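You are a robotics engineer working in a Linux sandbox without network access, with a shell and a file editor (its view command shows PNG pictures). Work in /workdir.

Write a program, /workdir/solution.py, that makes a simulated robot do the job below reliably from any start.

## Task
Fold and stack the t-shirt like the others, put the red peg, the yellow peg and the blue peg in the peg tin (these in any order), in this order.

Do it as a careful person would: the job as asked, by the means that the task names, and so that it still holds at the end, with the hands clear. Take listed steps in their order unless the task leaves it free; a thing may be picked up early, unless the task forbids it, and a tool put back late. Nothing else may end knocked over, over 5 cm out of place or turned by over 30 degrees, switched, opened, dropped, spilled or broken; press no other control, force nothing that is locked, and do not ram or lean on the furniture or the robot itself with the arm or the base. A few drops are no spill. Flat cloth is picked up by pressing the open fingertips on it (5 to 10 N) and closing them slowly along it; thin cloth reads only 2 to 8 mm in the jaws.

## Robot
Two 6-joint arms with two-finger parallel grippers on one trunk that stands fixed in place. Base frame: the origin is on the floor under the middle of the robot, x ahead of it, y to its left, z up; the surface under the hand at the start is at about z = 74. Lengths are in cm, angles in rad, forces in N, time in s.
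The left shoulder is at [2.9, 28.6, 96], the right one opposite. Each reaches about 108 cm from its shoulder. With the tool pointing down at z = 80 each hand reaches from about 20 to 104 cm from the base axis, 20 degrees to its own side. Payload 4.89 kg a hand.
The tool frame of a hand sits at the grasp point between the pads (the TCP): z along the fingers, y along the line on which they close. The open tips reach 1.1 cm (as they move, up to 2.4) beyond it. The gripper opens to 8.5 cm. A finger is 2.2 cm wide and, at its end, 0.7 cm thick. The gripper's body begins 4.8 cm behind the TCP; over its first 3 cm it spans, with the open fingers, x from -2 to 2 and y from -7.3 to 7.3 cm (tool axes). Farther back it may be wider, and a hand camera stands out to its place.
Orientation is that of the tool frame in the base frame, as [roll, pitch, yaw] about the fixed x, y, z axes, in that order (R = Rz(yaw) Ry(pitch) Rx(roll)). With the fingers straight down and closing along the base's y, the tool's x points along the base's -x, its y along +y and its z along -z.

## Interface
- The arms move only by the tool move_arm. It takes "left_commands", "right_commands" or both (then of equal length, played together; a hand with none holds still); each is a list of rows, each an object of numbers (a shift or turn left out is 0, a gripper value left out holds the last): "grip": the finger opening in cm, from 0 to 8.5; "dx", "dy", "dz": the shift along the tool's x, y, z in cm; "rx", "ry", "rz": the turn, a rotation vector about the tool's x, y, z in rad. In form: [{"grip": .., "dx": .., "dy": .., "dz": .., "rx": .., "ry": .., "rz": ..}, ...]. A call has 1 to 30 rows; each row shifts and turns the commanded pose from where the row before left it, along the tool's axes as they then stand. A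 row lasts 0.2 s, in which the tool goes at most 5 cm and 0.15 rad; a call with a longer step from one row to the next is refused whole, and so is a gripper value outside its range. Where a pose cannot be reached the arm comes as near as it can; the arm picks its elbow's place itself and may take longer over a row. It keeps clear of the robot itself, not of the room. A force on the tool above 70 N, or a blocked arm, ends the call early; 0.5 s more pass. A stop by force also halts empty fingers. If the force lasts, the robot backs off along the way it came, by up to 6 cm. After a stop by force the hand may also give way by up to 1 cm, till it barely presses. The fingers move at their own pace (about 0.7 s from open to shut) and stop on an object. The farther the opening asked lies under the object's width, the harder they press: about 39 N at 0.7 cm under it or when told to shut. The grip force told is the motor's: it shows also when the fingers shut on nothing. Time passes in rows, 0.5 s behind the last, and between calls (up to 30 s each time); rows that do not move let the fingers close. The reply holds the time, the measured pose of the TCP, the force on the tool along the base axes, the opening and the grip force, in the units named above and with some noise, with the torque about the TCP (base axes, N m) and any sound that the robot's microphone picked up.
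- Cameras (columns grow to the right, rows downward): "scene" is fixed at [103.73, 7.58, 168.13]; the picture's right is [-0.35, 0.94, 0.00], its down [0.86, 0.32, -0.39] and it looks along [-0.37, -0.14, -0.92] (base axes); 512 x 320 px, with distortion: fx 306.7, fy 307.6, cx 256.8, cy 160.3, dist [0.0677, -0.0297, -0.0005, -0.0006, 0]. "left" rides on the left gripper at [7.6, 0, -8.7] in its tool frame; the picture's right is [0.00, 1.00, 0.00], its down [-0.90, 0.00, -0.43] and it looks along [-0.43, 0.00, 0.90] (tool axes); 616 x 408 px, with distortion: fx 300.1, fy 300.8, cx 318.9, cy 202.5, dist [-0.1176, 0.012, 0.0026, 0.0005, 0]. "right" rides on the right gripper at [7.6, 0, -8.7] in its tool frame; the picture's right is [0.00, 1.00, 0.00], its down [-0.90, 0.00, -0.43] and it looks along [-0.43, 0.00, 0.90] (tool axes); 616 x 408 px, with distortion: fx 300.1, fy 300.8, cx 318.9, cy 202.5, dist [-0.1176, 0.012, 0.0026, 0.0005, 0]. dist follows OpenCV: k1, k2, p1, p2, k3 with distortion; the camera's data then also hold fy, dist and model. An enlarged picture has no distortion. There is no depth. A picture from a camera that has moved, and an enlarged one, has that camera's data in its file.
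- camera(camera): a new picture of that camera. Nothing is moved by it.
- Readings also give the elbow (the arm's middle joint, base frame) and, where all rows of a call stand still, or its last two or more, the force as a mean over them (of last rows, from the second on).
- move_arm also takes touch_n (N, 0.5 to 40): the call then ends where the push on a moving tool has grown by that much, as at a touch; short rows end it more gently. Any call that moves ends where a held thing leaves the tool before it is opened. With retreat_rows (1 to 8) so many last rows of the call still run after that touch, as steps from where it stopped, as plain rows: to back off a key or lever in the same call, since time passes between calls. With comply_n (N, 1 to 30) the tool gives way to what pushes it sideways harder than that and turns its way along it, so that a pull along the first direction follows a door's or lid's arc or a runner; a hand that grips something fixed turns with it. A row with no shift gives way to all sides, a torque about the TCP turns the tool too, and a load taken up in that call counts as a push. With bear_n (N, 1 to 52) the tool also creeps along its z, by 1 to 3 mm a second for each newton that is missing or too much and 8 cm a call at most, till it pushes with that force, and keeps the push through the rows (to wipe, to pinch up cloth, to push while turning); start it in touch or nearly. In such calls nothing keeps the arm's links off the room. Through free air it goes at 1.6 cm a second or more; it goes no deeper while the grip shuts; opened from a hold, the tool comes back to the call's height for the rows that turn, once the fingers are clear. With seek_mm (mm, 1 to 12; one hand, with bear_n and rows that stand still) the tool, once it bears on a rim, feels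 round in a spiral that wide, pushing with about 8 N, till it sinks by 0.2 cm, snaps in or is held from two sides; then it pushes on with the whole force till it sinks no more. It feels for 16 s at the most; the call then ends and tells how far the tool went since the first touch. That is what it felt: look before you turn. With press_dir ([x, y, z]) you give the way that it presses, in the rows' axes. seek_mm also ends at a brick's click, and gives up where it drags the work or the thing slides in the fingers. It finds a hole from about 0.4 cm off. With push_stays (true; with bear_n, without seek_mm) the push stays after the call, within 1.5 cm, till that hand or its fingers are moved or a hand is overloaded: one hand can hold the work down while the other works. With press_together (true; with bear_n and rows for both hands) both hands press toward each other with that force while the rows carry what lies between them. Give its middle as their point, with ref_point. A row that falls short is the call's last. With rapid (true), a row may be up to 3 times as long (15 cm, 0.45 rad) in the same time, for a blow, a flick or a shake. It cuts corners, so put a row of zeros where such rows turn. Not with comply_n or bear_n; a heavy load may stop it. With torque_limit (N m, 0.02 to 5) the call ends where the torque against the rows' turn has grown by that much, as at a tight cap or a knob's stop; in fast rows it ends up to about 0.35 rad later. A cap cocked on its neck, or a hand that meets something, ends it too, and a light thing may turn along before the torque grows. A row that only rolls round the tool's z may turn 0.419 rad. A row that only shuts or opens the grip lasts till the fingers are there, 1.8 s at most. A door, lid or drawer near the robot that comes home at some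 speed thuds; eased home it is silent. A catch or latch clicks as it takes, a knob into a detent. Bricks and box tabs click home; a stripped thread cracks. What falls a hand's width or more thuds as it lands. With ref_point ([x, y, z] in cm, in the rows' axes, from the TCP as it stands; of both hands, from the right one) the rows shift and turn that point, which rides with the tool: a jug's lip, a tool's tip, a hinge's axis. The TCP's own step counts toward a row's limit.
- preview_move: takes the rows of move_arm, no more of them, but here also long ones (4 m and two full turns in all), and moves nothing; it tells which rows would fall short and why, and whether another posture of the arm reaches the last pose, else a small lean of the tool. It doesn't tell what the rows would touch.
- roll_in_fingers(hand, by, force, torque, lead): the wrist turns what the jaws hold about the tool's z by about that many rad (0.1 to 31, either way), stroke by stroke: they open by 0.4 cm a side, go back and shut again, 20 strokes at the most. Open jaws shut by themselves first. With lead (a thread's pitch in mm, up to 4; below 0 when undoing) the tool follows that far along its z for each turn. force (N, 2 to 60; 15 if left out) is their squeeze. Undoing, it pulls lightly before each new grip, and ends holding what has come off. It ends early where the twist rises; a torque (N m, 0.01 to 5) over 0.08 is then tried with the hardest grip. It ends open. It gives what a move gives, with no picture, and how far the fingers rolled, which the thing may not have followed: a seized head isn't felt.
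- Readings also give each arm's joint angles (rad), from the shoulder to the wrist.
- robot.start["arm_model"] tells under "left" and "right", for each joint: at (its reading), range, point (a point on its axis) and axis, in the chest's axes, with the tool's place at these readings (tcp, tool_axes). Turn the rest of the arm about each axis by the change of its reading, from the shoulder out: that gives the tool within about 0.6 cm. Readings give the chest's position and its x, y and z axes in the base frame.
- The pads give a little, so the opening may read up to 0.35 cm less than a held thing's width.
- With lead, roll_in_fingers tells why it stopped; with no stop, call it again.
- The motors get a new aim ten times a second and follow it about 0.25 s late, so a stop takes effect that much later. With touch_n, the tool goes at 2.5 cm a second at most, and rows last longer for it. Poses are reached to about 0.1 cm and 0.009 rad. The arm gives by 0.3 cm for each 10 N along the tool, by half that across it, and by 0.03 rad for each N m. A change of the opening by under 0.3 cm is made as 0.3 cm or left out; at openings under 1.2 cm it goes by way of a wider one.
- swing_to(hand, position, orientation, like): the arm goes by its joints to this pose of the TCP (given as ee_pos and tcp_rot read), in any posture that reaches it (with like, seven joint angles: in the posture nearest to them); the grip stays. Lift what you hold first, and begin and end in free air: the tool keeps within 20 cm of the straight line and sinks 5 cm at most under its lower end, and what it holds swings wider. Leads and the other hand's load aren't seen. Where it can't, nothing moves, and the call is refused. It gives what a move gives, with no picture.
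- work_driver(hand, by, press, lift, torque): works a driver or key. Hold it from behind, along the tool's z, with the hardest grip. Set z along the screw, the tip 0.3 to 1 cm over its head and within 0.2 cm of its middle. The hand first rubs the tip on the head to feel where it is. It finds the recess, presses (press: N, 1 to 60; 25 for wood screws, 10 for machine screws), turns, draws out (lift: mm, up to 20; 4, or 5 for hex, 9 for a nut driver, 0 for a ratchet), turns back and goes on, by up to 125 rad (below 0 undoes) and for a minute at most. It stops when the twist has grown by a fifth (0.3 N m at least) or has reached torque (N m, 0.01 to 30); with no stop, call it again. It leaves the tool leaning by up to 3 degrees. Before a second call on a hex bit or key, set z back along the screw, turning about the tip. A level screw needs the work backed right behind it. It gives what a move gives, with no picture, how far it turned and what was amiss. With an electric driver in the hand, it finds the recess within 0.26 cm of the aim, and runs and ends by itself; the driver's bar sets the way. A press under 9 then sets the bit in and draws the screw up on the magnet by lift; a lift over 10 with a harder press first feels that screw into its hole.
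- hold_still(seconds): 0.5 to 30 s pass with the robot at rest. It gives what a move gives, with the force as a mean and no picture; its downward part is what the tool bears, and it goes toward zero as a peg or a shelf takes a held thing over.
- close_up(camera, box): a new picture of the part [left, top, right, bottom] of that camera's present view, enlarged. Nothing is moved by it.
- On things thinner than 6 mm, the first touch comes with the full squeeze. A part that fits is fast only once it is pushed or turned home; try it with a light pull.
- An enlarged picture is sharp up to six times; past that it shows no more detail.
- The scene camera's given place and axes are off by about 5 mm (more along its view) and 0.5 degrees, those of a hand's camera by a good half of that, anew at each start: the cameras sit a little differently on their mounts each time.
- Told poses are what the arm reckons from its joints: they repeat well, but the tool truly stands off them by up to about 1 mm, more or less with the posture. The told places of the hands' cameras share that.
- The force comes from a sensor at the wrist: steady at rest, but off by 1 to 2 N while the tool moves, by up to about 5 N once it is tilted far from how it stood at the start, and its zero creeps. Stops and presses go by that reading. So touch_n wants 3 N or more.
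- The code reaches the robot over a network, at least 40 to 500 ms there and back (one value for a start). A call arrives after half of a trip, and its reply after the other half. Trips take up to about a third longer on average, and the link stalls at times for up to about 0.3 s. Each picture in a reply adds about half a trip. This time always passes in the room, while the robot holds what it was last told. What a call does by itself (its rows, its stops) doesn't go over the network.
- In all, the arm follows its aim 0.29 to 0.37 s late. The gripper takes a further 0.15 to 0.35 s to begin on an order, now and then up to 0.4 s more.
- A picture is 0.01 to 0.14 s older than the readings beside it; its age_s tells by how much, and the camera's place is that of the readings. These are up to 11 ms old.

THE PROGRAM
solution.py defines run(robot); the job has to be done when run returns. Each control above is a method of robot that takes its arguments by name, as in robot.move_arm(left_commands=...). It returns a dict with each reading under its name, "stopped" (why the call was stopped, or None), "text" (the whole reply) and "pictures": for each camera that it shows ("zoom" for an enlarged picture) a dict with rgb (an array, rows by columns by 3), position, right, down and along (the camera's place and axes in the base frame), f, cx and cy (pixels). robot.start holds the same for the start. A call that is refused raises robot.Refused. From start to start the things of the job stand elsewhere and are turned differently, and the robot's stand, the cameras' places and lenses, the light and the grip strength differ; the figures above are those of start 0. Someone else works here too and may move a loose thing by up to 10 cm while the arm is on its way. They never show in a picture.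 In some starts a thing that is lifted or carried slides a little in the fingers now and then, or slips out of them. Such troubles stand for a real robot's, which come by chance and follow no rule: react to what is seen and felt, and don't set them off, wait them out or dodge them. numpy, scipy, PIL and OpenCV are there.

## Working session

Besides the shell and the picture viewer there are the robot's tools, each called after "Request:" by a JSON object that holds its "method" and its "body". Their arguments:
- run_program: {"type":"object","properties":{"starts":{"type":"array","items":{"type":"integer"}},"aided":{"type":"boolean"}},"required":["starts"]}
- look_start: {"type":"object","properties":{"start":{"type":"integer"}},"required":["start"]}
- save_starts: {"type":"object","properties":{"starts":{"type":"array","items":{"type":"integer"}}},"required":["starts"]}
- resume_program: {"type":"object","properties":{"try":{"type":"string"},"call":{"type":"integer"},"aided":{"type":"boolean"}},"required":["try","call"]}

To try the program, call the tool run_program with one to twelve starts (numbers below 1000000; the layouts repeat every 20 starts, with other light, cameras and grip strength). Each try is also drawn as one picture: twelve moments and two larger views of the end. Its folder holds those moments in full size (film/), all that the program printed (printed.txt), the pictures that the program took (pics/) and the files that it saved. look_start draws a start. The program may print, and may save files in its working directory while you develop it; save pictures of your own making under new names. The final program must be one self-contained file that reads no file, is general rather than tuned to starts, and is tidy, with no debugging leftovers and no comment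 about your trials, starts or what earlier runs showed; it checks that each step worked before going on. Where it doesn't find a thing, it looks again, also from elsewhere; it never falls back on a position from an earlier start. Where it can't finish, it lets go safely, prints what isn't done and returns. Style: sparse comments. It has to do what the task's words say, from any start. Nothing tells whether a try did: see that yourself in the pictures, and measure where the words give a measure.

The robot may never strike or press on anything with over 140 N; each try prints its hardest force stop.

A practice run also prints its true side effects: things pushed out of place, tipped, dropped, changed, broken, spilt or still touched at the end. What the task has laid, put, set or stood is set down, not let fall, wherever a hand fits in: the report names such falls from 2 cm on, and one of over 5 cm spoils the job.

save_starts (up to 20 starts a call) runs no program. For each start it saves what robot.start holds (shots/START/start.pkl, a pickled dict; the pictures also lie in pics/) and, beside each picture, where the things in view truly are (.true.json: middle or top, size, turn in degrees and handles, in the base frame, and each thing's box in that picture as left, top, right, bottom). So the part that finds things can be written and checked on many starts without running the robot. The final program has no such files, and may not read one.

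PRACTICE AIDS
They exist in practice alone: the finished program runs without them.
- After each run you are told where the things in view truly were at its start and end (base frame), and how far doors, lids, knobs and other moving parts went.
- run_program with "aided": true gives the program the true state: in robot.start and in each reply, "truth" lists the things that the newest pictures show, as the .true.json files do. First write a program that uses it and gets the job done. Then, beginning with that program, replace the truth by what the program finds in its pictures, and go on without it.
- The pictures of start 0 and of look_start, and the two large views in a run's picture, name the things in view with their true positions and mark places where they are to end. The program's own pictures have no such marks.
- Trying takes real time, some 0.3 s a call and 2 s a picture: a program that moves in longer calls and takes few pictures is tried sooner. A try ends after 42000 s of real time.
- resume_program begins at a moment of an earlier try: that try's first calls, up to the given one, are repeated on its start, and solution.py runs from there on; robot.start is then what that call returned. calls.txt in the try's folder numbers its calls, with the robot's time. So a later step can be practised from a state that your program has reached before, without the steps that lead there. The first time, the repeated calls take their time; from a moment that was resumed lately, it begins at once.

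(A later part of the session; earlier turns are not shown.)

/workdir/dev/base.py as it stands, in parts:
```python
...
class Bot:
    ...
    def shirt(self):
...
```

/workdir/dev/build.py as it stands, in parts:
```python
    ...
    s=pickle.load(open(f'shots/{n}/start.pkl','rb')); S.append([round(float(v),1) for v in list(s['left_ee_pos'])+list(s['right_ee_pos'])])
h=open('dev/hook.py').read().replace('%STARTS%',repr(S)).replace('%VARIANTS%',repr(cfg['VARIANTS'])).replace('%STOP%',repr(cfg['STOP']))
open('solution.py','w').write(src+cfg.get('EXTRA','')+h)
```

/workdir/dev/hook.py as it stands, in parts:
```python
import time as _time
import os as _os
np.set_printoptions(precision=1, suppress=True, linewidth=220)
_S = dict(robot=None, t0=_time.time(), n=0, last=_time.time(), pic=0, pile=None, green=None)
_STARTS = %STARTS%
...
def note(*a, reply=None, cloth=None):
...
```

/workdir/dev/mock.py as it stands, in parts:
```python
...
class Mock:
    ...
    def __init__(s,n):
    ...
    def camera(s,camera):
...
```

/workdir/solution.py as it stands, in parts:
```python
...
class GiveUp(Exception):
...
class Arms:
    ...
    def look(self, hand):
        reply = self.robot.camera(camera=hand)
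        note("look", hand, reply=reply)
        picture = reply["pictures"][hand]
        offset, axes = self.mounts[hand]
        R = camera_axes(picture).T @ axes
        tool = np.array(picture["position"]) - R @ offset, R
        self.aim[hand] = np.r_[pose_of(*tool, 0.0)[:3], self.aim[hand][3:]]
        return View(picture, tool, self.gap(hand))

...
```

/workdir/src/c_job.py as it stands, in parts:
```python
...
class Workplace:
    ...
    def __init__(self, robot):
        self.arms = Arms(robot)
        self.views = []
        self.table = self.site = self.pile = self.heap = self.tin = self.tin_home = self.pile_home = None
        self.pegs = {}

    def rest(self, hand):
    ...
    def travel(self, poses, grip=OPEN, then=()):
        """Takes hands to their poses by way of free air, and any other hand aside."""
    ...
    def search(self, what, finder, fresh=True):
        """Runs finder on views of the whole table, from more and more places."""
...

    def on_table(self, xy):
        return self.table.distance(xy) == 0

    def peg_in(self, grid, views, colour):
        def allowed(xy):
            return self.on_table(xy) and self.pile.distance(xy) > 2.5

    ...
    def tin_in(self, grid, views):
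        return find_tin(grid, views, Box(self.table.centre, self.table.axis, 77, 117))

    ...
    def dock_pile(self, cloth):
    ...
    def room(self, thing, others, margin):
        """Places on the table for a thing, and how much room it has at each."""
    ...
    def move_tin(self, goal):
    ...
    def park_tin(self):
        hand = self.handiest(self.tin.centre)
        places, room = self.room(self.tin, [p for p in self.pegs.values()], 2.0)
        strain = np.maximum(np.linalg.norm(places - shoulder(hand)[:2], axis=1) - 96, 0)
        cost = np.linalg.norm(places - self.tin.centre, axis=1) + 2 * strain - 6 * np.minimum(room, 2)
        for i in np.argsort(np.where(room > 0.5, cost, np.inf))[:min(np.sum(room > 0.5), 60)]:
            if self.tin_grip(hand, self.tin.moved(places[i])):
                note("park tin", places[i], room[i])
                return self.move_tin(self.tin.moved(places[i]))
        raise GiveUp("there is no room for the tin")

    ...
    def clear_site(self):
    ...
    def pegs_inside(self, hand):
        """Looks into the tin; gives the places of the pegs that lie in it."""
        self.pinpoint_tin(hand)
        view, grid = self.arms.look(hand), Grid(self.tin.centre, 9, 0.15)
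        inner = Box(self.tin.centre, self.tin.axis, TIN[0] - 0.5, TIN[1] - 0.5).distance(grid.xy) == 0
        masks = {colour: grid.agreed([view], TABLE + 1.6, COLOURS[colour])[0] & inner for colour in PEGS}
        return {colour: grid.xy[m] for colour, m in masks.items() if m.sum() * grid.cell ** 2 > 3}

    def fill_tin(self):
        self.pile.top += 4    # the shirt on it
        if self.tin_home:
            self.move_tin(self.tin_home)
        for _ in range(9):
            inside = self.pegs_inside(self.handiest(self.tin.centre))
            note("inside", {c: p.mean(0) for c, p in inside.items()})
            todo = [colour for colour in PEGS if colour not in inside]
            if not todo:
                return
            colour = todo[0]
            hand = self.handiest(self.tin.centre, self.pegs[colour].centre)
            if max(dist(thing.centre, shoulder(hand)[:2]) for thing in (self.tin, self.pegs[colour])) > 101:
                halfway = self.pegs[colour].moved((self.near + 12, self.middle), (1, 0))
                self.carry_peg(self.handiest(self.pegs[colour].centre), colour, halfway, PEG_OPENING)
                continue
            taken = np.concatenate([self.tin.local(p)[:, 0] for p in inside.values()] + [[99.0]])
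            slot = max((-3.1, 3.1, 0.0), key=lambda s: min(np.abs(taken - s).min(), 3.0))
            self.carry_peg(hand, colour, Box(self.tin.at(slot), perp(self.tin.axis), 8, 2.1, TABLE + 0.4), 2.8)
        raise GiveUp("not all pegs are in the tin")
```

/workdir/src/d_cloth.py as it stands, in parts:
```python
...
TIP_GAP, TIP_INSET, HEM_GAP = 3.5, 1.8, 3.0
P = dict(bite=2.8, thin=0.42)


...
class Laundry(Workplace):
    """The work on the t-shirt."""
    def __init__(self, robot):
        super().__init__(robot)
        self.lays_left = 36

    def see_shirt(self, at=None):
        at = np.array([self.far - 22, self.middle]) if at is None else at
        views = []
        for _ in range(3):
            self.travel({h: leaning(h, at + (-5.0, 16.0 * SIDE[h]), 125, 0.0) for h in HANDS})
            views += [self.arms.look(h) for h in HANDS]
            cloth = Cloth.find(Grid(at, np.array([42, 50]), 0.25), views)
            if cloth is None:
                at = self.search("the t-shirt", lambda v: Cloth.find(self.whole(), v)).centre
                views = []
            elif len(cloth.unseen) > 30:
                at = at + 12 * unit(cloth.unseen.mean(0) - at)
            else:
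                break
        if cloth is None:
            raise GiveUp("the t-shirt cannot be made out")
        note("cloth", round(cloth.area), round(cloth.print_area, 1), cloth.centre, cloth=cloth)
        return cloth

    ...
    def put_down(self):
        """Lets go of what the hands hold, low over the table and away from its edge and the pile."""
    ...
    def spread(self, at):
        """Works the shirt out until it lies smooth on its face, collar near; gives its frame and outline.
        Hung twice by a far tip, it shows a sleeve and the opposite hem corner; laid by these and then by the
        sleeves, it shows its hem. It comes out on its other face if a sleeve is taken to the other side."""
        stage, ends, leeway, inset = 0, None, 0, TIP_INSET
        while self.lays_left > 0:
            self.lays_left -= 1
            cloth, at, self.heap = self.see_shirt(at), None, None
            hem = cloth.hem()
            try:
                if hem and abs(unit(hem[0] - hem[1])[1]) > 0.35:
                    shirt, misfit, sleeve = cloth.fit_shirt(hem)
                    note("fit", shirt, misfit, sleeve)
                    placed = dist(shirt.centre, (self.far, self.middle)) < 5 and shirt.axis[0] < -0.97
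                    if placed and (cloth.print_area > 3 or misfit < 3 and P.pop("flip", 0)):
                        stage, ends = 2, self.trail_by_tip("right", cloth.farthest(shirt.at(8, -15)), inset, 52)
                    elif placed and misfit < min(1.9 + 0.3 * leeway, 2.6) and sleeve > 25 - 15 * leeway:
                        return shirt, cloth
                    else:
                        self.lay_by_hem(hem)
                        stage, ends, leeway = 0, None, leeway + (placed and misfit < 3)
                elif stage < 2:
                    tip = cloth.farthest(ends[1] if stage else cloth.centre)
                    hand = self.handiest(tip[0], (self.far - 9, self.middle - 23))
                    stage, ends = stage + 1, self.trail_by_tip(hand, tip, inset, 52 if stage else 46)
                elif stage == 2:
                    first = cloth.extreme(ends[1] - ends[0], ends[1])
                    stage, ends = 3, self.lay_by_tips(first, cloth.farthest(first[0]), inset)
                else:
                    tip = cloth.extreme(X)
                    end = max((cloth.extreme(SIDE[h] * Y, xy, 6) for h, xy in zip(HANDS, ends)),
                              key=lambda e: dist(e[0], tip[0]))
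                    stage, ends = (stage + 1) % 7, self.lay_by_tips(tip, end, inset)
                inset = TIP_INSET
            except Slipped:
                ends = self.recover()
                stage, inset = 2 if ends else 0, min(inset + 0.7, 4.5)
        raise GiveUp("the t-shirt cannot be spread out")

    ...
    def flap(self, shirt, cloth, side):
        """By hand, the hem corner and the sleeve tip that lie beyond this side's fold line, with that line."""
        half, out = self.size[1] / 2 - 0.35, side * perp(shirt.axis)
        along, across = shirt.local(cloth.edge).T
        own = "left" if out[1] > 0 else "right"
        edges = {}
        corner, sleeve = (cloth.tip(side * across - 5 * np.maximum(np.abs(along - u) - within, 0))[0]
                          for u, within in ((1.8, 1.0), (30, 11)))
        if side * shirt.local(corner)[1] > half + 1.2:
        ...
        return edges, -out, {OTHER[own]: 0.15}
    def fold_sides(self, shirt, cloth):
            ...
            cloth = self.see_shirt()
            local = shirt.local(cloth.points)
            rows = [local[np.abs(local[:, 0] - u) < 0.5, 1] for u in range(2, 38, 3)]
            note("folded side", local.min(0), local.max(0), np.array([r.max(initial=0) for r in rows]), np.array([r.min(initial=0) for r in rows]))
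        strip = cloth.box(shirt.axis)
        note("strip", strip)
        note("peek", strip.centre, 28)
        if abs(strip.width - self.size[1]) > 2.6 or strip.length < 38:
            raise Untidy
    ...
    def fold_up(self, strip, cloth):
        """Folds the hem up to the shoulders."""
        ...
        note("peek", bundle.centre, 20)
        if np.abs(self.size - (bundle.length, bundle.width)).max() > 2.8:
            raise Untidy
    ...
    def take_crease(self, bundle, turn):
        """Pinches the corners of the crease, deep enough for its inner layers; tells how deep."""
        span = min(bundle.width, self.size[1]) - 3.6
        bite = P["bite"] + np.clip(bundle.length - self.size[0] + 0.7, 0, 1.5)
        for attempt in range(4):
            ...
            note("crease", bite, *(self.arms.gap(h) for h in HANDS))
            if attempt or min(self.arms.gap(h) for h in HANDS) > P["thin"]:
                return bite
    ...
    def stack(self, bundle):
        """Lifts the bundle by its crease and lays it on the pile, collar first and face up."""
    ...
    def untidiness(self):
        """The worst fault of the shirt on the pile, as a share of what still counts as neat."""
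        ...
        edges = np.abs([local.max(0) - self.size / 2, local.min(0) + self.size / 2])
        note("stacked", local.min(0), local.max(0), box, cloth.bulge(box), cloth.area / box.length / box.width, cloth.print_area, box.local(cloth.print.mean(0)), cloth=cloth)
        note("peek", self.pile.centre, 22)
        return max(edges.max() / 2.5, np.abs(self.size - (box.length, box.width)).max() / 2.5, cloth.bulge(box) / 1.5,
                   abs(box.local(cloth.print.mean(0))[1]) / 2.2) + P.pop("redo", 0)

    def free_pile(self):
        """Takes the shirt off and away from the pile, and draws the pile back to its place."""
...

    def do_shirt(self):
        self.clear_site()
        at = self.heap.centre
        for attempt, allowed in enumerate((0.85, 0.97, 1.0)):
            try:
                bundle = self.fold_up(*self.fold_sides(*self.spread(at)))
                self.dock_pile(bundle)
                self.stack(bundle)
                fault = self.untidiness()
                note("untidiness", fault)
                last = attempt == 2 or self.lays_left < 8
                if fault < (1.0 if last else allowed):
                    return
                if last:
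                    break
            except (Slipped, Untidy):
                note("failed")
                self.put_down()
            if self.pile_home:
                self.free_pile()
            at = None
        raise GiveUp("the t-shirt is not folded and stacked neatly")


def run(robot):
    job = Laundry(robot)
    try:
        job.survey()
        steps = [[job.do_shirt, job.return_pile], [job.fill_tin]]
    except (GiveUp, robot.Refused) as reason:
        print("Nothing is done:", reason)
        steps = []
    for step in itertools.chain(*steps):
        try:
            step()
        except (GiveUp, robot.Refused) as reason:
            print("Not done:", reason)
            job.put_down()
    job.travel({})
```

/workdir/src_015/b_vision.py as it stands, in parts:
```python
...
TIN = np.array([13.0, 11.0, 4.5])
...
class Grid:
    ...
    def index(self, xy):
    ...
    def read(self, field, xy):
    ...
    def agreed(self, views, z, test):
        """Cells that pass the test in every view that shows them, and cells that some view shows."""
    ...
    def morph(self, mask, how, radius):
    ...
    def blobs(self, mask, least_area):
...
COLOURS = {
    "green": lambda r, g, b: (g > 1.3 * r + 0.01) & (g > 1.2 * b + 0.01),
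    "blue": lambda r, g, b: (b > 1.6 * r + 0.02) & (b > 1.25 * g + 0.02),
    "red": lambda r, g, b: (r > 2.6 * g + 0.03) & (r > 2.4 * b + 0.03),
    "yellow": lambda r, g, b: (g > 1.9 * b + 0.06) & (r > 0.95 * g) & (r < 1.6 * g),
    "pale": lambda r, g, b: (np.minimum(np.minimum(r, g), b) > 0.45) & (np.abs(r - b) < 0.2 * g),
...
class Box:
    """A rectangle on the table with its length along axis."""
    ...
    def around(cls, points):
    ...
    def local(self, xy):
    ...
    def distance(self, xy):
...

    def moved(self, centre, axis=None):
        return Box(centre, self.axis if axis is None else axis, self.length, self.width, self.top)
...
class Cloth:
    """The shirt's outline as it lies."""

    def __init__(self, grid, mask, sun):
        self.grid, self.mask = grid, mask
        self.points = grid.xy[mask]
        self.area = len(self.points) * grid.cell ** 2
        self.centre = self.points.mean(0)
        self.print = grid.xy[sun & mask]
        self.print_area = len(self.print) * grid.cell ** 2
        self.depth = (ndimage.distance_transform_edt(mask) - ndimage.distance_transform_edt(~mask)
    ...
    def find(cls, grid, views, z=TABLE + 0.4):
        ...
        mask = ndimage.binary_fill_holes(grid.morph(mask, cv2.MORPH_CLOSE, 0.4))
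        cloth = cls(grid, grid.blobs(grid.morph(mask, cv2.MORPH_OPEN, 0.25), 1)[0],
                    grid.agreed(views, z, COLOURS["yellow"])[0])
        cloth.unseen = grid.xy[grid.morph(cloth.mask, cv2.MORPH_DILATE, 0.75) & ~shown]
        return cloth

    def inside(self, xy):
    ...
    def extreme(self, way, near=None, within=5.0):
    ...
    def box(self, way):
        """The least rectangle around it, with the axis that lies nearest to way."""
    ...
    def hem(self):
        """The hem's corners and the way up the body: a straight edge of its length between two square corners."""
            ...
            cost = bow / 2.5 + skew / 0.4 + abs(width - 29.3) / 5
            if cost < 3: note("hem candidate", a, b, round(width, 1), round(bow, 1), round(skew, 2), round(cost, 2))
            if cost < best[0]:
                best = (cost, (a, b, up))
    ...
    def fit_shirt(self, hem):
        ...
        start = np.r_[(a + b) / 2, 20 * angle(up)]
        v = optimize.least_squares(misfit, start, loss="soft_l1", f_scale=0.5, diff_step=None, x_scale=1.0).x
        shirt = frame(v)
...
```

View /workdir/v/a.png

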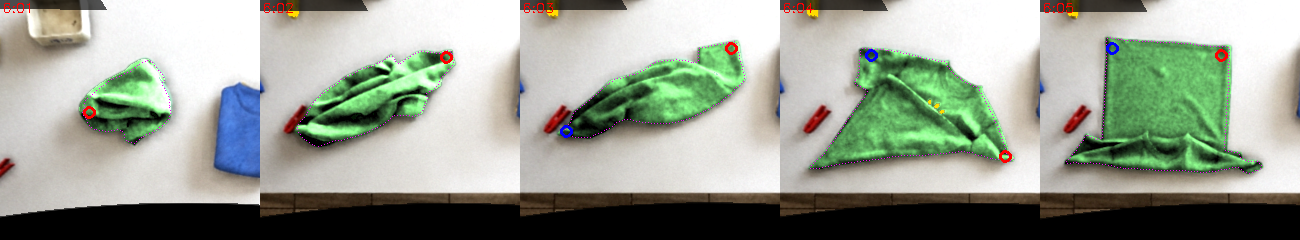

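```bash
cd /workdir; grep -vE "^  #" runs/016_start6/log.txt | head -30 | cut -c1-330; cat runs/016_start6/printed.txt | head; ls runs/016_start6 | head -40
```

```text
layout 6 {thin:5}
tin score 0.40
pinpoint the pile Box(67.3,-40.3 -8deg 21.4x17.7 top 77.2)
pile top 77.99 True
dock shift [ 0. 12.]
survey 40.00 45.00 0.00 Box(67.3,-40.3 -8deg 21.4x17.7 top 78.0) Box(85.5,7.5 95deg 13.0x11.0 top 78.5) [ 73.3 -10.3] {red:Box(119.7,-33.4 91deg 7.8x2.1 top 74.0) yellow:Box(65.0,-0.7 -167deg 7.1x2.1 top 74.0) blue:Box(68.1,34.5 -149deg 6.2x2.1 top 74.0)}
park tin [95.  7.] 1.95
tin score 0.64
pinpoint the tin Box(85.5,7.5 100deg 13.0x11.0 top 78.5)
tin score 0.58
pinpoint the tin Box(95.2,6.8 95deg 13.0x11.0 top 78.5)
park peg yellow left [88. 25.] 4.46
pinpoint the yellow peg Box(65.4,-0.4 -165deg 8.1x2.1 top 74.0)
cloth 295 0.00 [ 74.5 -10.3] map01
pinch {right:[72.3 -0.2 74.5|1.72|-0.00 0.00]}
cloth 498 0.00 [63.7  4.1] map02
pinch {right:[73.7 -14.0 74.5|-0.69|0.00 -0.00]}
cloth 553 0.00 [65. -3.] map03
pinch {left:[55.2 20.8 74.5|-1.11|0.00 -0.00] right:[75.8 -20.3 74.5|2.04|-0.00 0.00]}
cloth 878 0.50 [59.7 -0.8] map04
pinch {left:[74.2 9.7 74.5|-2.21|-0.00 -0.00] right:[49.0 -23.9 74.5|0.93|0.00 0.00]}
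span 45.47 False
cloth 1064 0.00 [60.7  1.5] map05
hem candidate [ 76.4 -14.5] [78.4 15.8] 30.40 0.30 0.07 0.52
fit Box(78.3,0.4 177deg 0.0x0.0 top 74.0) 6.84 32.12
pinch {left:[76.0 14.4 74.5|-1.64|-0.00 -0.00] right:[74.2 -12.9 74.5|1.50|0.00 0.00]}
cloth 1374 0.00 [62.3 -0. ] map06
hem candidate [ 82.3 -15.6] [82.8 15.8] 31.40 0.90 0.10 1.03
fit Box(82.9,-0.1 -180deg 0.0x0.0 top 74.0) 0.61 74.12
pinch {right:[81.1 -14.7 74.5|0.00|0.00 0.00] left:[51.6 -22.6 74.7|0.00|0.15 0.00]}
calls.txt
film
film.png
log.txt
map01.png
map02.png
map03.png
map04.png
map05.png
map06.png
map07.png
map08.png
map09.png
map10.png
pics
printed.txt
solution.py
```

```bash
cd /workdir; cat dev/vt.py; ls runs/016_start6/pics | head -20; for d in runs/0{07,08,13,14,15,16}_start*; do echo -n "$d "; grep -m1 "^survey" $d/log.txt | sed 's/.*{//; s/ top 74.0//g'; done; python3 dev/mont.py v/a.png 2 616 $(ls runs/016_start6/pics/*_left.png runs/016_start6/pics/*_right.png | sort | sed -n 3,6p)
```

```text
import sys,os,json,glob,time,pickle
src=''.join(open(f'/workdir/src/{n}.py').read() for n in ['a_motion','b_vision'])
VERB=[0]
def note(*a,**k):
    if VERB[0]: print('   ',*a)
exec(src)
np.set_printoptions(precision=1,suppress=True,linewidth=200)
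def view(f,gap=8.5):
    p=json.load(open(f[:-4]+'.json')); p['rgb']=cv2.imread(f)[...,::-1].copy()
    y=np.array(p['right']); dn=np.array(p['down']); al=np.array(p['along'])
    z=unit(-0.43*dn+0.903*al); x=np.cross(y,z); R=np.c_[x,y,z]
    return View(p,(np.array(p['position'])-R@[7.6,0,-8.7],R),gap)
def show(grid,v,z=74.4):
    rgb,seen=grid.sample(v,z); im=np.clip(rgb[...,::-1]*210,0,255).astype(np.uint8); im[~seen]//=3
    return im
def up(im): return np.ascontiguousarray(im[::-1,::-1])
000_left.json
000_left.png
000_right.json
000_right.png
000_scene.json
000_scene.png
002_left.json
002_left.png
003_right.json
003_right.png
005_left.json
005_left.png
006_right.json
006_right.png
009_right.json
009_right.png
015_left.json
015_left.png
028_left.json
028_left.png
runs/007_start10 red:Box(66.2,22.5 75deg 5.9x2.1) yellow:Box(60.1,19.8 109deg 6.9x2.1) blue:Box(58.2,-14.4 -143deg 6.7x2.1)}
runs/007_start12 red:Box(85.2,21.1 171deg 6.7x2.1) yellow:Box(83.2,14.0 155deg 7.0x2.1) blue:Box(70.0,14.8 64deg 6.8x2.1)}
runs/007_start16 red:Box(61.2,9.2 87deg 7.0x2.1) yellow:Box(85.7,18.7 148deg 7.3x2.1) blue:Box(53.5,11.4 146deg 7.1x2.1)}
runs/007_start3 red:Box(71.3,33.4 70deg 6.1x2.1) yellow:Box(65.3,13.5 -141deg 6.6x2.1) blue:Box(84.4,9.8 168deg 6.6x2.1)}
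runs/007_start5 red:Box(65.5,23.6 54deg 7.7x2.1) yellow:Box(64.1,3.1 -136deg 6.0x2.1) blue:Box(80.5,-0.4 48deg 6.9x2.1)}
runs/007_start6 red:Box(57.0,22.8 130deg 6.6x2.1) yellow:Box(65.0,-0.7 -167deg 7.1x2.1) blue:Box(68.0,34.5 -149deg 6.3x2.1)}
runs/008_start0 red:Box(74.7,-7.2 79deg 7.3x2.1) yellow:Box(73.2,22.1 138deg 7.3x2.1) blue:Box(76.1,2.6 162deg 6.6x2.1)}
runs/008_start1 red:Box(86.6,4.0 170deg 7.0x2.1) yellow:Box(57.8,7.6 72deg 6.6x2.1) blue:Box(83.1,37.0 -158deg 7.7x2.1)}
runs/008_start18 red:Box(65.4,0.5 170deg 7.0x2.1) yellow:Box(70.2,10.6 179deg 7.0x2.1) blue:Box(80.2,32.9 167deg 7.2x2.1)}
runs/008_start2 red:Box(70.9,30.2 86deg 6.5x2.1) yellow:Box(67.3,40.7 78deg 7.5x2.1) blue:Box(77.1,16.6 59deg 7.0x2.1)}
runs/008_start8 red:Box(69.3,29.4 -178deg 6.0x2.1) yellow:Box(63.0,17.1 105deg 7.3x2.1) blue:Box(75.4,19.8 160deg 7.0x2.1)}
runs/008_start9 red:Box(58.3,20.5 48deg 6.4x2.1) yellow:Box(54.6,-15.9 138deg 7.0x2.1) blue:Box(69.8,1.1 92deg 7.2x2.1)}
runs/013_start1 red:Box(86.7,4.1 169deg 6.7x2.1) yellow:Box(57.8,7.7 71deg 6.6x2.1) blue:Box(83.2,37.0 -159deg 7.8x2.1)}
runs/013_start2 red:Box(70.9,30.2 87deg 6.5x2.1) yellow:Box(67.3,40.7 77deg 7.5x2.1) blue:Box(77.1,16.7 56deg 7.0x2.1)}
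runs/013_start3 red:Box(71.3,33.5 70deg 6.3x2.1) yellow:Box(65.2,13.5 -141deg 6.8x2.1) blue:Box(84.4,9.8 168deg 6.6x2.1)}
runs/013_start6 red:Box(57.0,22.8 130deg 6.6x2.1) yellow:Box(64.9,-0.7 -166deg 7.1x2.1) blue:Box(68.1,34.5 -149deg 6.2x2.1)}
runs/013_start8 red:Box(69.4,29.4 -178deg 6.2x2.1) yellow:Box(63.0,17.0 104deg 7.2x2.1) blue:Box(75.3,19.9 163deg 6.7x2.1)}
runs/013_start9 red:Box(58.3,20.5 49deg 6.4x2.1) yellow:Box(54.6,-15.8 138deg 7.2x2.1) blue:Box(69.8,1.1 92deg 7.2x2.1)}
runs/014_start10 red:Box(66.1,22.3 74deg 5.8x2.1) yellow:Box(60.1,19.8 109deg 6.9x2.1) blue:Box(58.3,-14.4 -142deg 6.8x2.1)}
runs/014_start12 red:Box(85.2,21.1 171deg 6.7x2.1) yellow:Box(83.2,14.0 156deg 7.0x2.1) blue:Box(69.9,14.7 64deg 6.9x2.1)}
runs/014_start14 red:Box(73.7,25.1 95deg 7.4x2.1) yellow:Box(53.4,-0.0 70deg 6.7x2.1) blue:Box(63.6,8.6 120deg 7.3x2.1)}
runs/014_start4 red:Box(68.2,-1.7 50deg 6.4x2.1) yellow:Box(75.6,15.2 102deg 6.7x2.1) blue:Box(63.8,14.1 55deg 6.7x2.1)}
runs/014_start5 red:Box(65.5,23.6 54deg 7.7x2.1) yellow:Box(64.1,3.1 -135deg 6.0x2.1) blue:Box(80.4,-0.4 47deg 7.1x2.1)}
runs/014_start7 red:Box(73.5,41.0 89deg 7.5x2.1) yellow:Box(48.9,19.7 -163deg 7.5x2.1) blue:Box(76.9,13.8 -157deg 7.2x2.1)}
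runs/015_start0 red:Box(74.8,-7.2 78deg 7.3x2.1) yellow:Box(73.2,22.1 138deg 7.2x2.1) blue:Box(76.4,2.6 163deg 7.2x2.1)}
runs/015_start11 red:Box(87.0,-11.3 145deg 6.6x2.1) yellow:Box(64.2,5.0 169deg 7.3x2.1) blue:Box(73.2,10.1 -176deg 7.5x2.1)}
runs/015_start13 red:Box(74.4,36.7 -177deg 7.2x2.1) yellow:Box(54.5,18.9 158deg 7.0x2.1) blue:Box(67.3,18.5 95deg 7.1x2.1)}
runs/015_start15 red:Box(66.9,15.0 113deg 6.5x2.1) yellow:Box(75.4,9.6 -147deg 7.1x2.1) blue:Box(83.7,24.5 -150deg 6.9x2.1)}
runs/015_start17 red:Box(72.2,17.2 144deg 5.9x2.1) yellow:Box(65.5,-2.4 121deg 6.9x2.1) blue:Box(50.5,16.8 171deg 7.2x2.1)}
runs/015_start19 red:Box(91.6,0.2 172deg 6.5x2.1) yellow:Box(57.3,4.9 49deg 6.9x2.1) blue:Box(64.5,17.3 54deg 6.4x2.1)}
runs/016_start1 red:Box(86.7,4.1 169deg 6.7x2.1) yellow:Box(57.8,7.7 72deg 6.6x2.1) blue:Box(83.2,37.0 -158deg 7.8x2.1)}
runs/016_start13 red:Box(74.4,36.8 -177deg 7.2x2.1) yellow:Box(54.5,18.9 158deg 7.0x2.1) blue:Box(67.3,18.5 95deg 7.1x2.1)}
runs/016_start15 red:Box(66.9,15.0 112deg 6.5x2.1) yellow:Box(75.4,9.6 -147deg 7.1x2.1) blue:Box(83.7,24.5 -149deg 6.9x2.1)}
runs/016_start16 red:Box(61.1,9.1 87deg 6.8x2.1) yellow:Box(85.8,18.7 148deg 7.1x2.1) blue:Box(53.5,11.4 145deg 7.1x2.1)}
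runs/016_start2 red:Box(70.9,30.1 85deg 6.2x2.1) yellow:Box(67.3,40.7 76deg 7.5x2.1) blue:Box(77.1,16.7 57deg 7.0x2.1)}
runs/016_start3 red:Box(71.3,33.5 70deg 6.3x2.1) yellow:Box(65.2,13.5 -141deg 6.8x2.1) blue:Box(84.4,9.8 168deg 6.6x2.1)}
runs/016_start6 red:Box(119.7,-33.4 91deg 7.8x2.1) yellow:Box(65.0,-0.7 -167deg 7.1x2.1) blue:Box(68.1,34.5 -149deg 6.2x2.1)}
runs/016_start8 red:Box(69.3,29.4 -178deg 6.0x2.1) yellow:Box(63.0,17.0 105deg 7.2x2.1) blue:Box(75.4,19.8 162deg 6.6x2.1)}
runs/016_start9 red:Box(58.3,20.5 48deg 6.4x2.1) yellow:Box(54.6,-15.9 139deg 7.1x2.1) blue:Box(69.8,1.3 92deg 7.0x2.1)}
```

View /workdir/v/a.png

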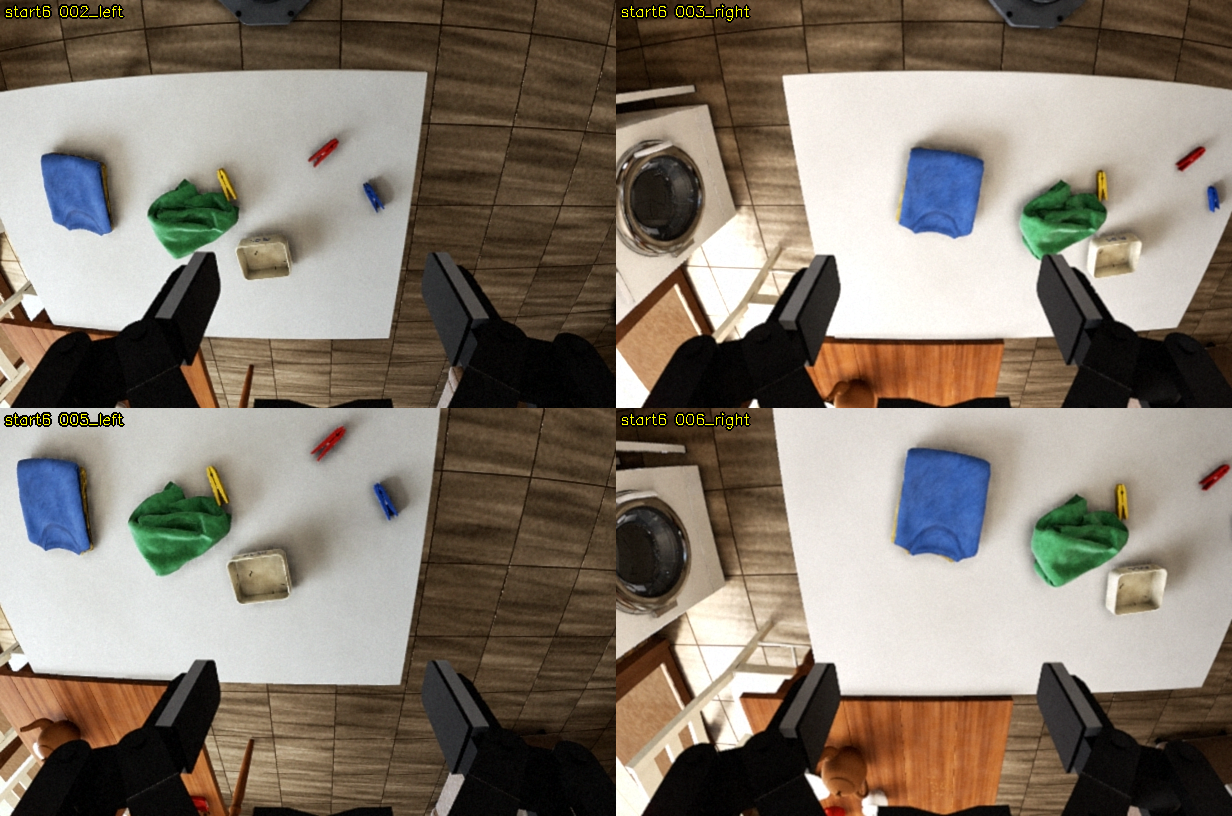

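```bash
cd /workdir; python3 - <<'E'
import glob,cv2,numpy as np
for d in sorted(glob.glob('runs/01[3456]_start*')):
    o=[]
    for k in (2,3):
        im=cv2.imread(f'{d}/map0{k}.png'); im=im[:,im.shape[1]//2:]
        m=np.argwhere((im[...,0]==255)&(im[...,1]==0)&(im[...,2]==255)).astype(np.float32)/4
        s=cv2.minAreaRect(m)[1]; o.append('%.1fx%.1f'%(max(s),min(s)))
    print(d[5:],*o)
E
python3 dev/seq.py v/a.png 6 016_start9:1-3 016_start3:1-3 016_start2:1-3 015_start0:1-3 016_start8:1-3 016_start1:1-3 014_start4:1-3 015_start13:1-3
```

```text
013_start1 42.4x18.6 49.1x14.1
013_start2 41.5x16.2 49.4x16.1
013_start3 43.0x19.9 49.3x15.9
013_start6 42.6x16.6 49.2x14.7
013_start8 41.9x17.6 48.3x17.3
013_start9 41.3x18.3 47.7x15.7
014_start10 41.9x16.9 48.4x15.7
014_start12 41.1x19.1 48.1x14.5
014_start14 42.5x18.2 49.1x16.1
014_start4 43.0x16.8 49.3x14.3
014_start5 42.3x16.5 48.5x14.2
014_start7 41.1x17.1 47.4x15.2
015_start0 42.0x16.2 37.0x20.0
015_start11 42.4x18.3 48.1x13.9
015_start13 41.1x16.5 45.7x15.6
015_start15 41.7x17.4 49.3x16.8
015_start17 42.8x17.4 48.5x17.7
015_start19 40.6x16.1 49.1x16.0
016_start1 42.8x17.5 49.1x15.6
016_start13 40.9x15.7 47.6x15.0
016_start15 42.2x19.8 48.1x13.4
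016_start16 41.7x16.0 47.7x15.8
016_start2 41.5x17.1 40.4x18.1
016_start3 42.4x16.4 39.0x16.7
016_start6 42.6x16.1 48.7x16.0
016_start8 42.3x16.4 48.5x14.7
016_start9 42.6x18.2 35.7x17.1
```

View /workdir/v/a.png

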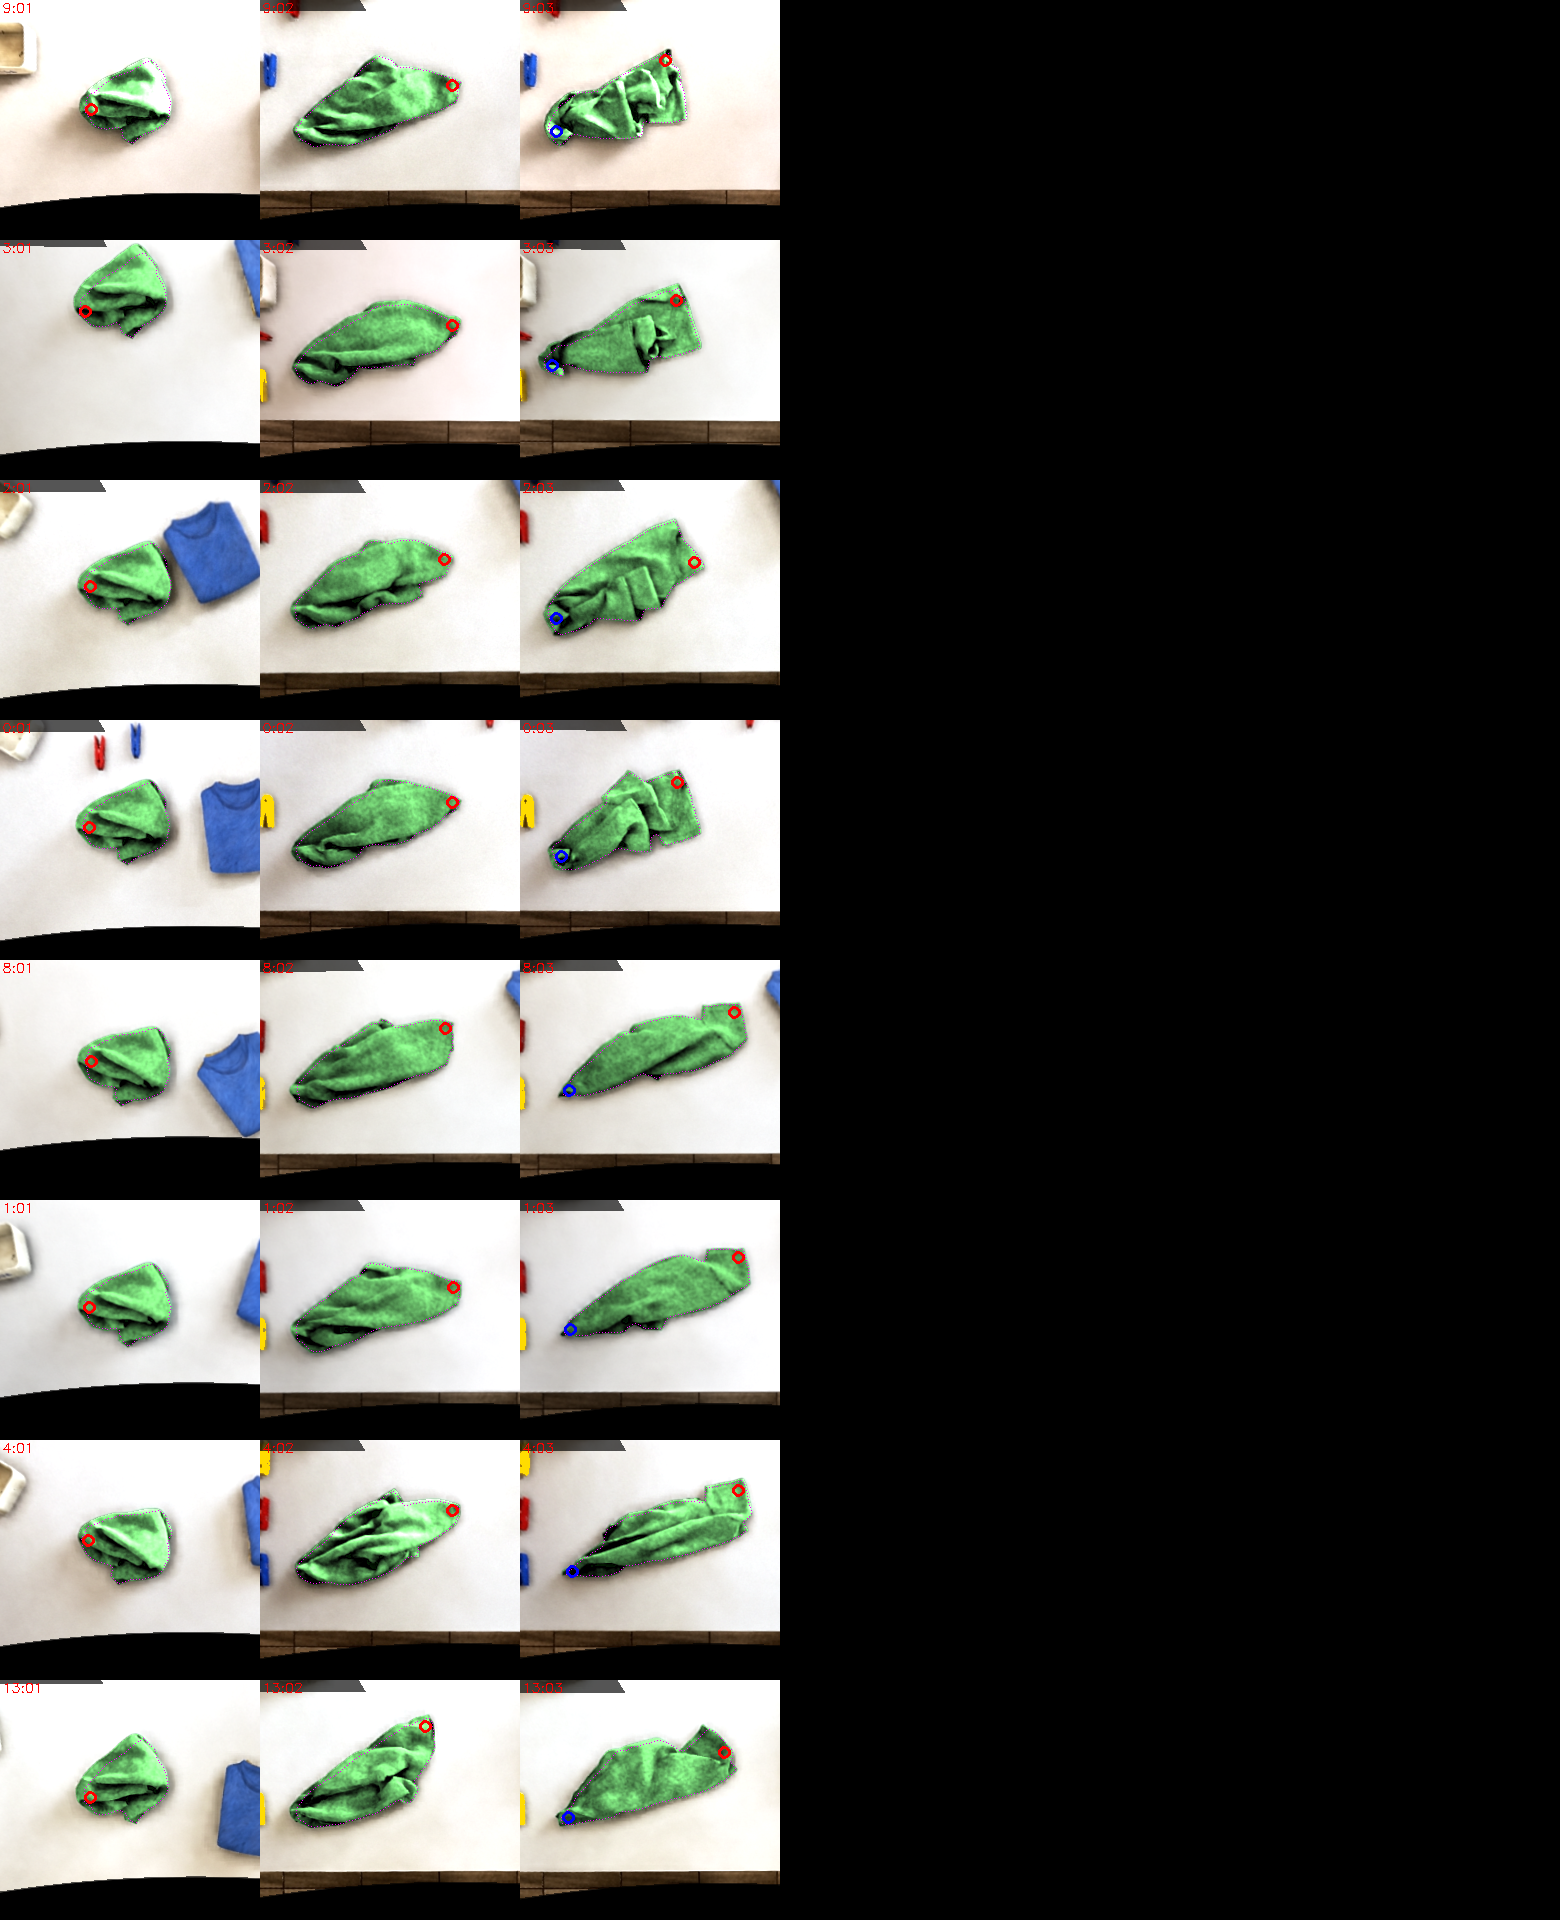

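```bash
cd /workdir; cp -r src src_016; python3 - <<'E'
import re
def sub(f,a,b,n=1):
    s=open(f).read(); assert s.count(a)>=1,(f,a); assert n==0 or s.count(a)==n,(f,a,s.count(a)); open(f,'w').write(s.replace(a,b))
B,C,D='src/b_vision.py','src/c_job.py','src/d_cloth.py'
sub(B,'''            if cost < 3: note("hem candidate", a, b, round(width, 1), round(bow, 1), round(skew, 2), round(cost, 2))\n''','')
sub(B,', diff_step=None, x_scale=1.0','')
sub(B,'''    def moved(self, centre, axis=None):''','''    def grown(self, by):
        return Box(self.centre, self.axis, self.length + 2 * by, self.width + 2 * by, self.top)

    def moved(self, centre, axis=None):''')
sub(B,'''    def __init__(self, grid, mask, sun):
        self.grid, self.mask = grid, mask
''','''    def __init__(self, grid, mask, printed, shown):
        self.grid = grid
''')
sub(B,'''        self.area = len(self.points) * grid.cell ** 2
''','')
sub(B,'''        self.print = grid.xy[sun & mask]
''','''        self.unseen = grid.xy[grid.morph(mask, cv2.MORPH_DILATE, 0.75) & ~shown]
        self.print = grid.xy[printed & mask]
''')
sub(B,'''        cloth = cls(grid, grid.blobs(grid.morph(mask, cv2.MORPH_OPEN, 0.25), 1)[0],
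                    grid.agreed(views, z, COLOURS["yellow"])[0])
        cloth.unseen = grid.xy[grid.morph(cloth.mask, cv2.MORPH_DILATE, 0.75) & ~shown]
        return cloth
''','''        mask = grid.blobs(grid.morph(mask, cv2.MORPH_OPEN, 0.25), 1)[0]
        return cls(grid, mask, grid.agreed(views, z, COLOURS["yellow"])[0], shown)
''')
sub(B,'''    """The shirt's outline as it lies."""''','''    """The shirt's outline as it lies, and what shows of the print on its front."""''')
# job
sub(C,'''        self.table = self.site = self.pile = self.heap = self.tin = self.tin_home = self.pile_home = None
        self.pegs = {}
''','''        self.table = self.heap = self.pile = self.pile_home = self.tin = self.tin_home = None
        self.pegs = {}
        self.size = None                            # of a folded shirt
        self.near = self.far = self.middle = None   # the table's edge, and the far end and middle of the site
        self.site = []                              # what has to be free for the work on the shirt
''')
sub(C,'''    def on_table(self, xy):
        return self.table.distance(xy) == 0

''','')
sub(C,'''            return self.on_table(xy) and self.pile.distance(xy) > 2.5''','''            return self.table.grown(-2).distance(xy) == 0 and self.pile.distance(xy) > 2.5''')
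sub(C,'''Box(self.table.centre, self.table.axis, 77, 117))''','''self.table.grown(-1.5))''')
sub(C,'''        inner = Box(self.tin.centre, self.tin.axis, TIN[0] - 0.5, TIN[1] - 0.5).distance(grid.xy) == 0''','''        inner = self.tin.grown(-0.25).distance(grid.xy) == 0''')
sub(C,'''self.room(self.tin, [p for p in self.pegs.values()], 2.0)''','''self.room(self.tin, list(self.pegs.values()), 2.0)''')
sub(C,'''    def fill_tin(self):
        self.pile.top += 4    # the shirt on it
        if self.tin_home:
            self.move_tin(self.tin_home)
''','''    def return_tin(self):
        if self.tin_home:
            self.move_tin(self.tin_home)

    def fill_tin(self):
        self.pile.top += 4    # the shirt on it
''')
# cloth
sub(D,'''P = dict(bite=2.8, thin=0.42)
''','''SPRING = 1.4    # by which a folded shirt widens on its way to the pile
''')
sub(D,'''        self.lays_left = 36
''','''        self.lays_left = 36
        self.stacked = False
''')
sub(D,'round(cloth.area)','round(len(cloth.points) / 16)')
sub(D,'cloth.area / box.length / box.width','len(cloth.points) / 25 / box.length / box.width')
sub(D,'''                    if placed and (cloth.print_area > 3 or misfit < 3 and P.pop("flip", 0)):
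                        stage, ends = 2, self''','''                    if placed and cloth.print_area > 3:
                        stage, ends = 3, self''')
sub(D,'''                elif stage < 2:
''','''                elif stage < 2 or stage == 2 and Box.around(cloth.points).length < 44:
''')
sub(D,'''                elif stage == 2:
                    first = cloth.extreme(ends[1] - ends[0], ends[1])
                    stage, ends = 3, self''','''                elif stage < 4:
                    first = cloth.extreme(ends[1] - ends[0], ends[1])
                    stage, ends = 4, self''')
sub(D,'(stage + 1) % 7','(stage + 1) % 8')
sub(D,'stage, inset = 2 if ends else 0,','stage, inset = 3 if ends else 0,')
sub(D,'''        Hung twice by a far tip, it shows a sleeve and the opposite hem corner; laid by these and then by the
        sleeves, it shows its hem. It comes out on its other face if a sleeve is taken to the other side."""''',
'''        Trailed by its far tips till it is long (stages 0 to 2), it shows a sleeve and the opposite hem corner.
        Laid by these (3) and then by the sleeves (4 on), it shows its hem. It comes out on its other face if
        a sleeve is taken to the other side."""''')
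sub(D,'half, out = self.size[1] / 2 - 0.35,','half, out = (self.size[1] - SPRING) / 2,')
sub(D,'''            local = shirt.local(cloth.points)
            rows = [local[np.abs(local[:, 0] - u) < 0.5, 1] for u in range(2, 38, 3)]
            note("folded side", local.min(0), local.max(0), np.array([r.max(initial=0) for r in rows]), np.array([r.min(initial=0) for r in rows]))
''','''            note("folded side")
''')
sub(D,'if abs(strip.width - self.size[1]) > 2.6 or','if abs(strip.width + SPRING - self.size[1]) > 2.8 or')
sub(D,'if np.abs(self.size - (bundle.length, bundle.width)).max() > 2.8:','if np.abs(self.size - (bundle.length, bundle.width + SPRING)).max() > 3.0:')
sub(D,'span = min(bundle.width, self.size[1]) - 3.6','span = np.clip(bundle.width, self.size[1] - 2.2, self.size[1]) - 3.6')
sub(D,'bite = P["bite"] + np.clip(bundle.length - self.size[0] + 0.7, 0, 1.5)','bite = 2.8 + np.clip(bundle.length - self.size[0] + 0.7, 0, 1.3)')
sub(D,'> P["thin"]:','> 0.42:')
sub(D,' + P.pop("redo", 0)','')
s=open(D).read(); s=s[:s.index('    def do_shirt(self):')]+'''    def do_shirt(self):
        self.clear_site()
        at = self.heap.centre
        for attempt, allowed in enumerate((0.85, 0.97, 1.0)):
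            try:
                bundle = self.fold_up(*self.fold_sides(*self.spread(at)))
                self.dock_pile(bundle)
                self.stack(bundle)
                fault = self.untidiness()
                note("untidiness", fault)
                if fault < allowed or attempt == 2 or self.lays_left < 8:
                    self.stacked = fault < 2
                    if fault < 1:
                        return
                    break
            except (Slipped, Untidy):
                note("failed")
                self.put_down()
            if self.pile_home:
                self.free_pile()
            at = None
        raise GiveUp("the t-shirt is not folded and stacked neatly")


def run(robot):
    job = Laundry(robot)

    def done(step):
        try:
            step()
        except (GiveUp, robot.Refused) as reason:
            print("Not done:", reason)
            job.put_down()
            return False
        return True

    if done(job.survey):
        done(job.do_shirt)
        done(job.return_pile)
        done(job.return_tin)
    if job.stacked:
        done(job.fill_tin)
    else:
        print("Not done: the t-shirt is not on the pile, so the pegs are not put in the tin")
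    job.travel({})
'''
open(D,'w').write(s)
sub('dev/hook.py','import os as _os\n','import os as _os\nP = {}\n')
E
cat > dev/final.py <<'E'
import re,os
os.chdir('/workdir')
src=''.join(open(f'src/{n}.py').read() for n in ['a_motion','b_vision','c_job','d_cloth'])
src=re.sub(r'^ *note\(.*\)\n','',src,flags=re.M)
src=src.replace('''        reply = self.robot.camera(camera=hand)
        picture = reply["pictures"][hand]
''','''        picture = self.robot.camera(camera=hand)["pictures"][hand]
''')
assert 'note' not in src and not re.search(r'\bP[.\[]',src)
open('solution.py','w').write(src)
print(len(src.splitlines()),'lines, widest',max(map(len,src.splitlines())))
E
cat > dev/cfg.py <<'E'
VARIANTS={}
STOP=None
EXTRA=''
E
python3 dev/final.py; python3 -m pyflakes solution.py 2>&1 | head; time python3 dev/mock.py 4 11 3 6 | grep -v missed; awk 'length>120{print NR": "length}' solution.py
```

```text
1300 lines, widest 127
python3.13: No module named pyflakes
call 138 stage 10 right err 0.0 dq 0.26 [ 55.10333928 -29.51620869  82.38421731] [-0.03  0.59  2.53  3.92  1.55 -1.59]
start 4 t 364 cloth 153 stage 11 pile [-0.06391916 -0.12007191]
call 173 stage 10 right err 0.0 dq 0.19 [ 52.63346934 -32.12119774  82.64478782] [-0.16  0.4   2.59  3.61  1.41 -1.79]
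start 11 t 413 cloth 225 stage 11 pile [-0.0092213  0.0417174]
call 154 stage 10 right err 0.0 dq 0.25 [ 55.48657178 -36.43938542  82.38421731] [-0.38  0.56  2.59  3.85  1.14 -2.04]
call 254 stage 10 right err 0.0 dq 0.25 [ 55.39910219 -36.37915166  82.38421731] [-0.38  0.56  2.6   3.85  1.14 -2.03]
start 3 t 588 cloth 256 stage 11 pile [-0.12075046 -0.00118055]
start 6 t 514 cloth 266 stage 11 pile [0.09782793 0.17982954]
493: 124
635: 122
670: 125
696: 124
815: 127
870: 122
896: 124
1067: 121
1128: 126
1142: 123
1198: 121
1216: 121
1221: 124
1247: 121
real	1m50.552s
user	1m49.581s
sys	0m0.718s
```

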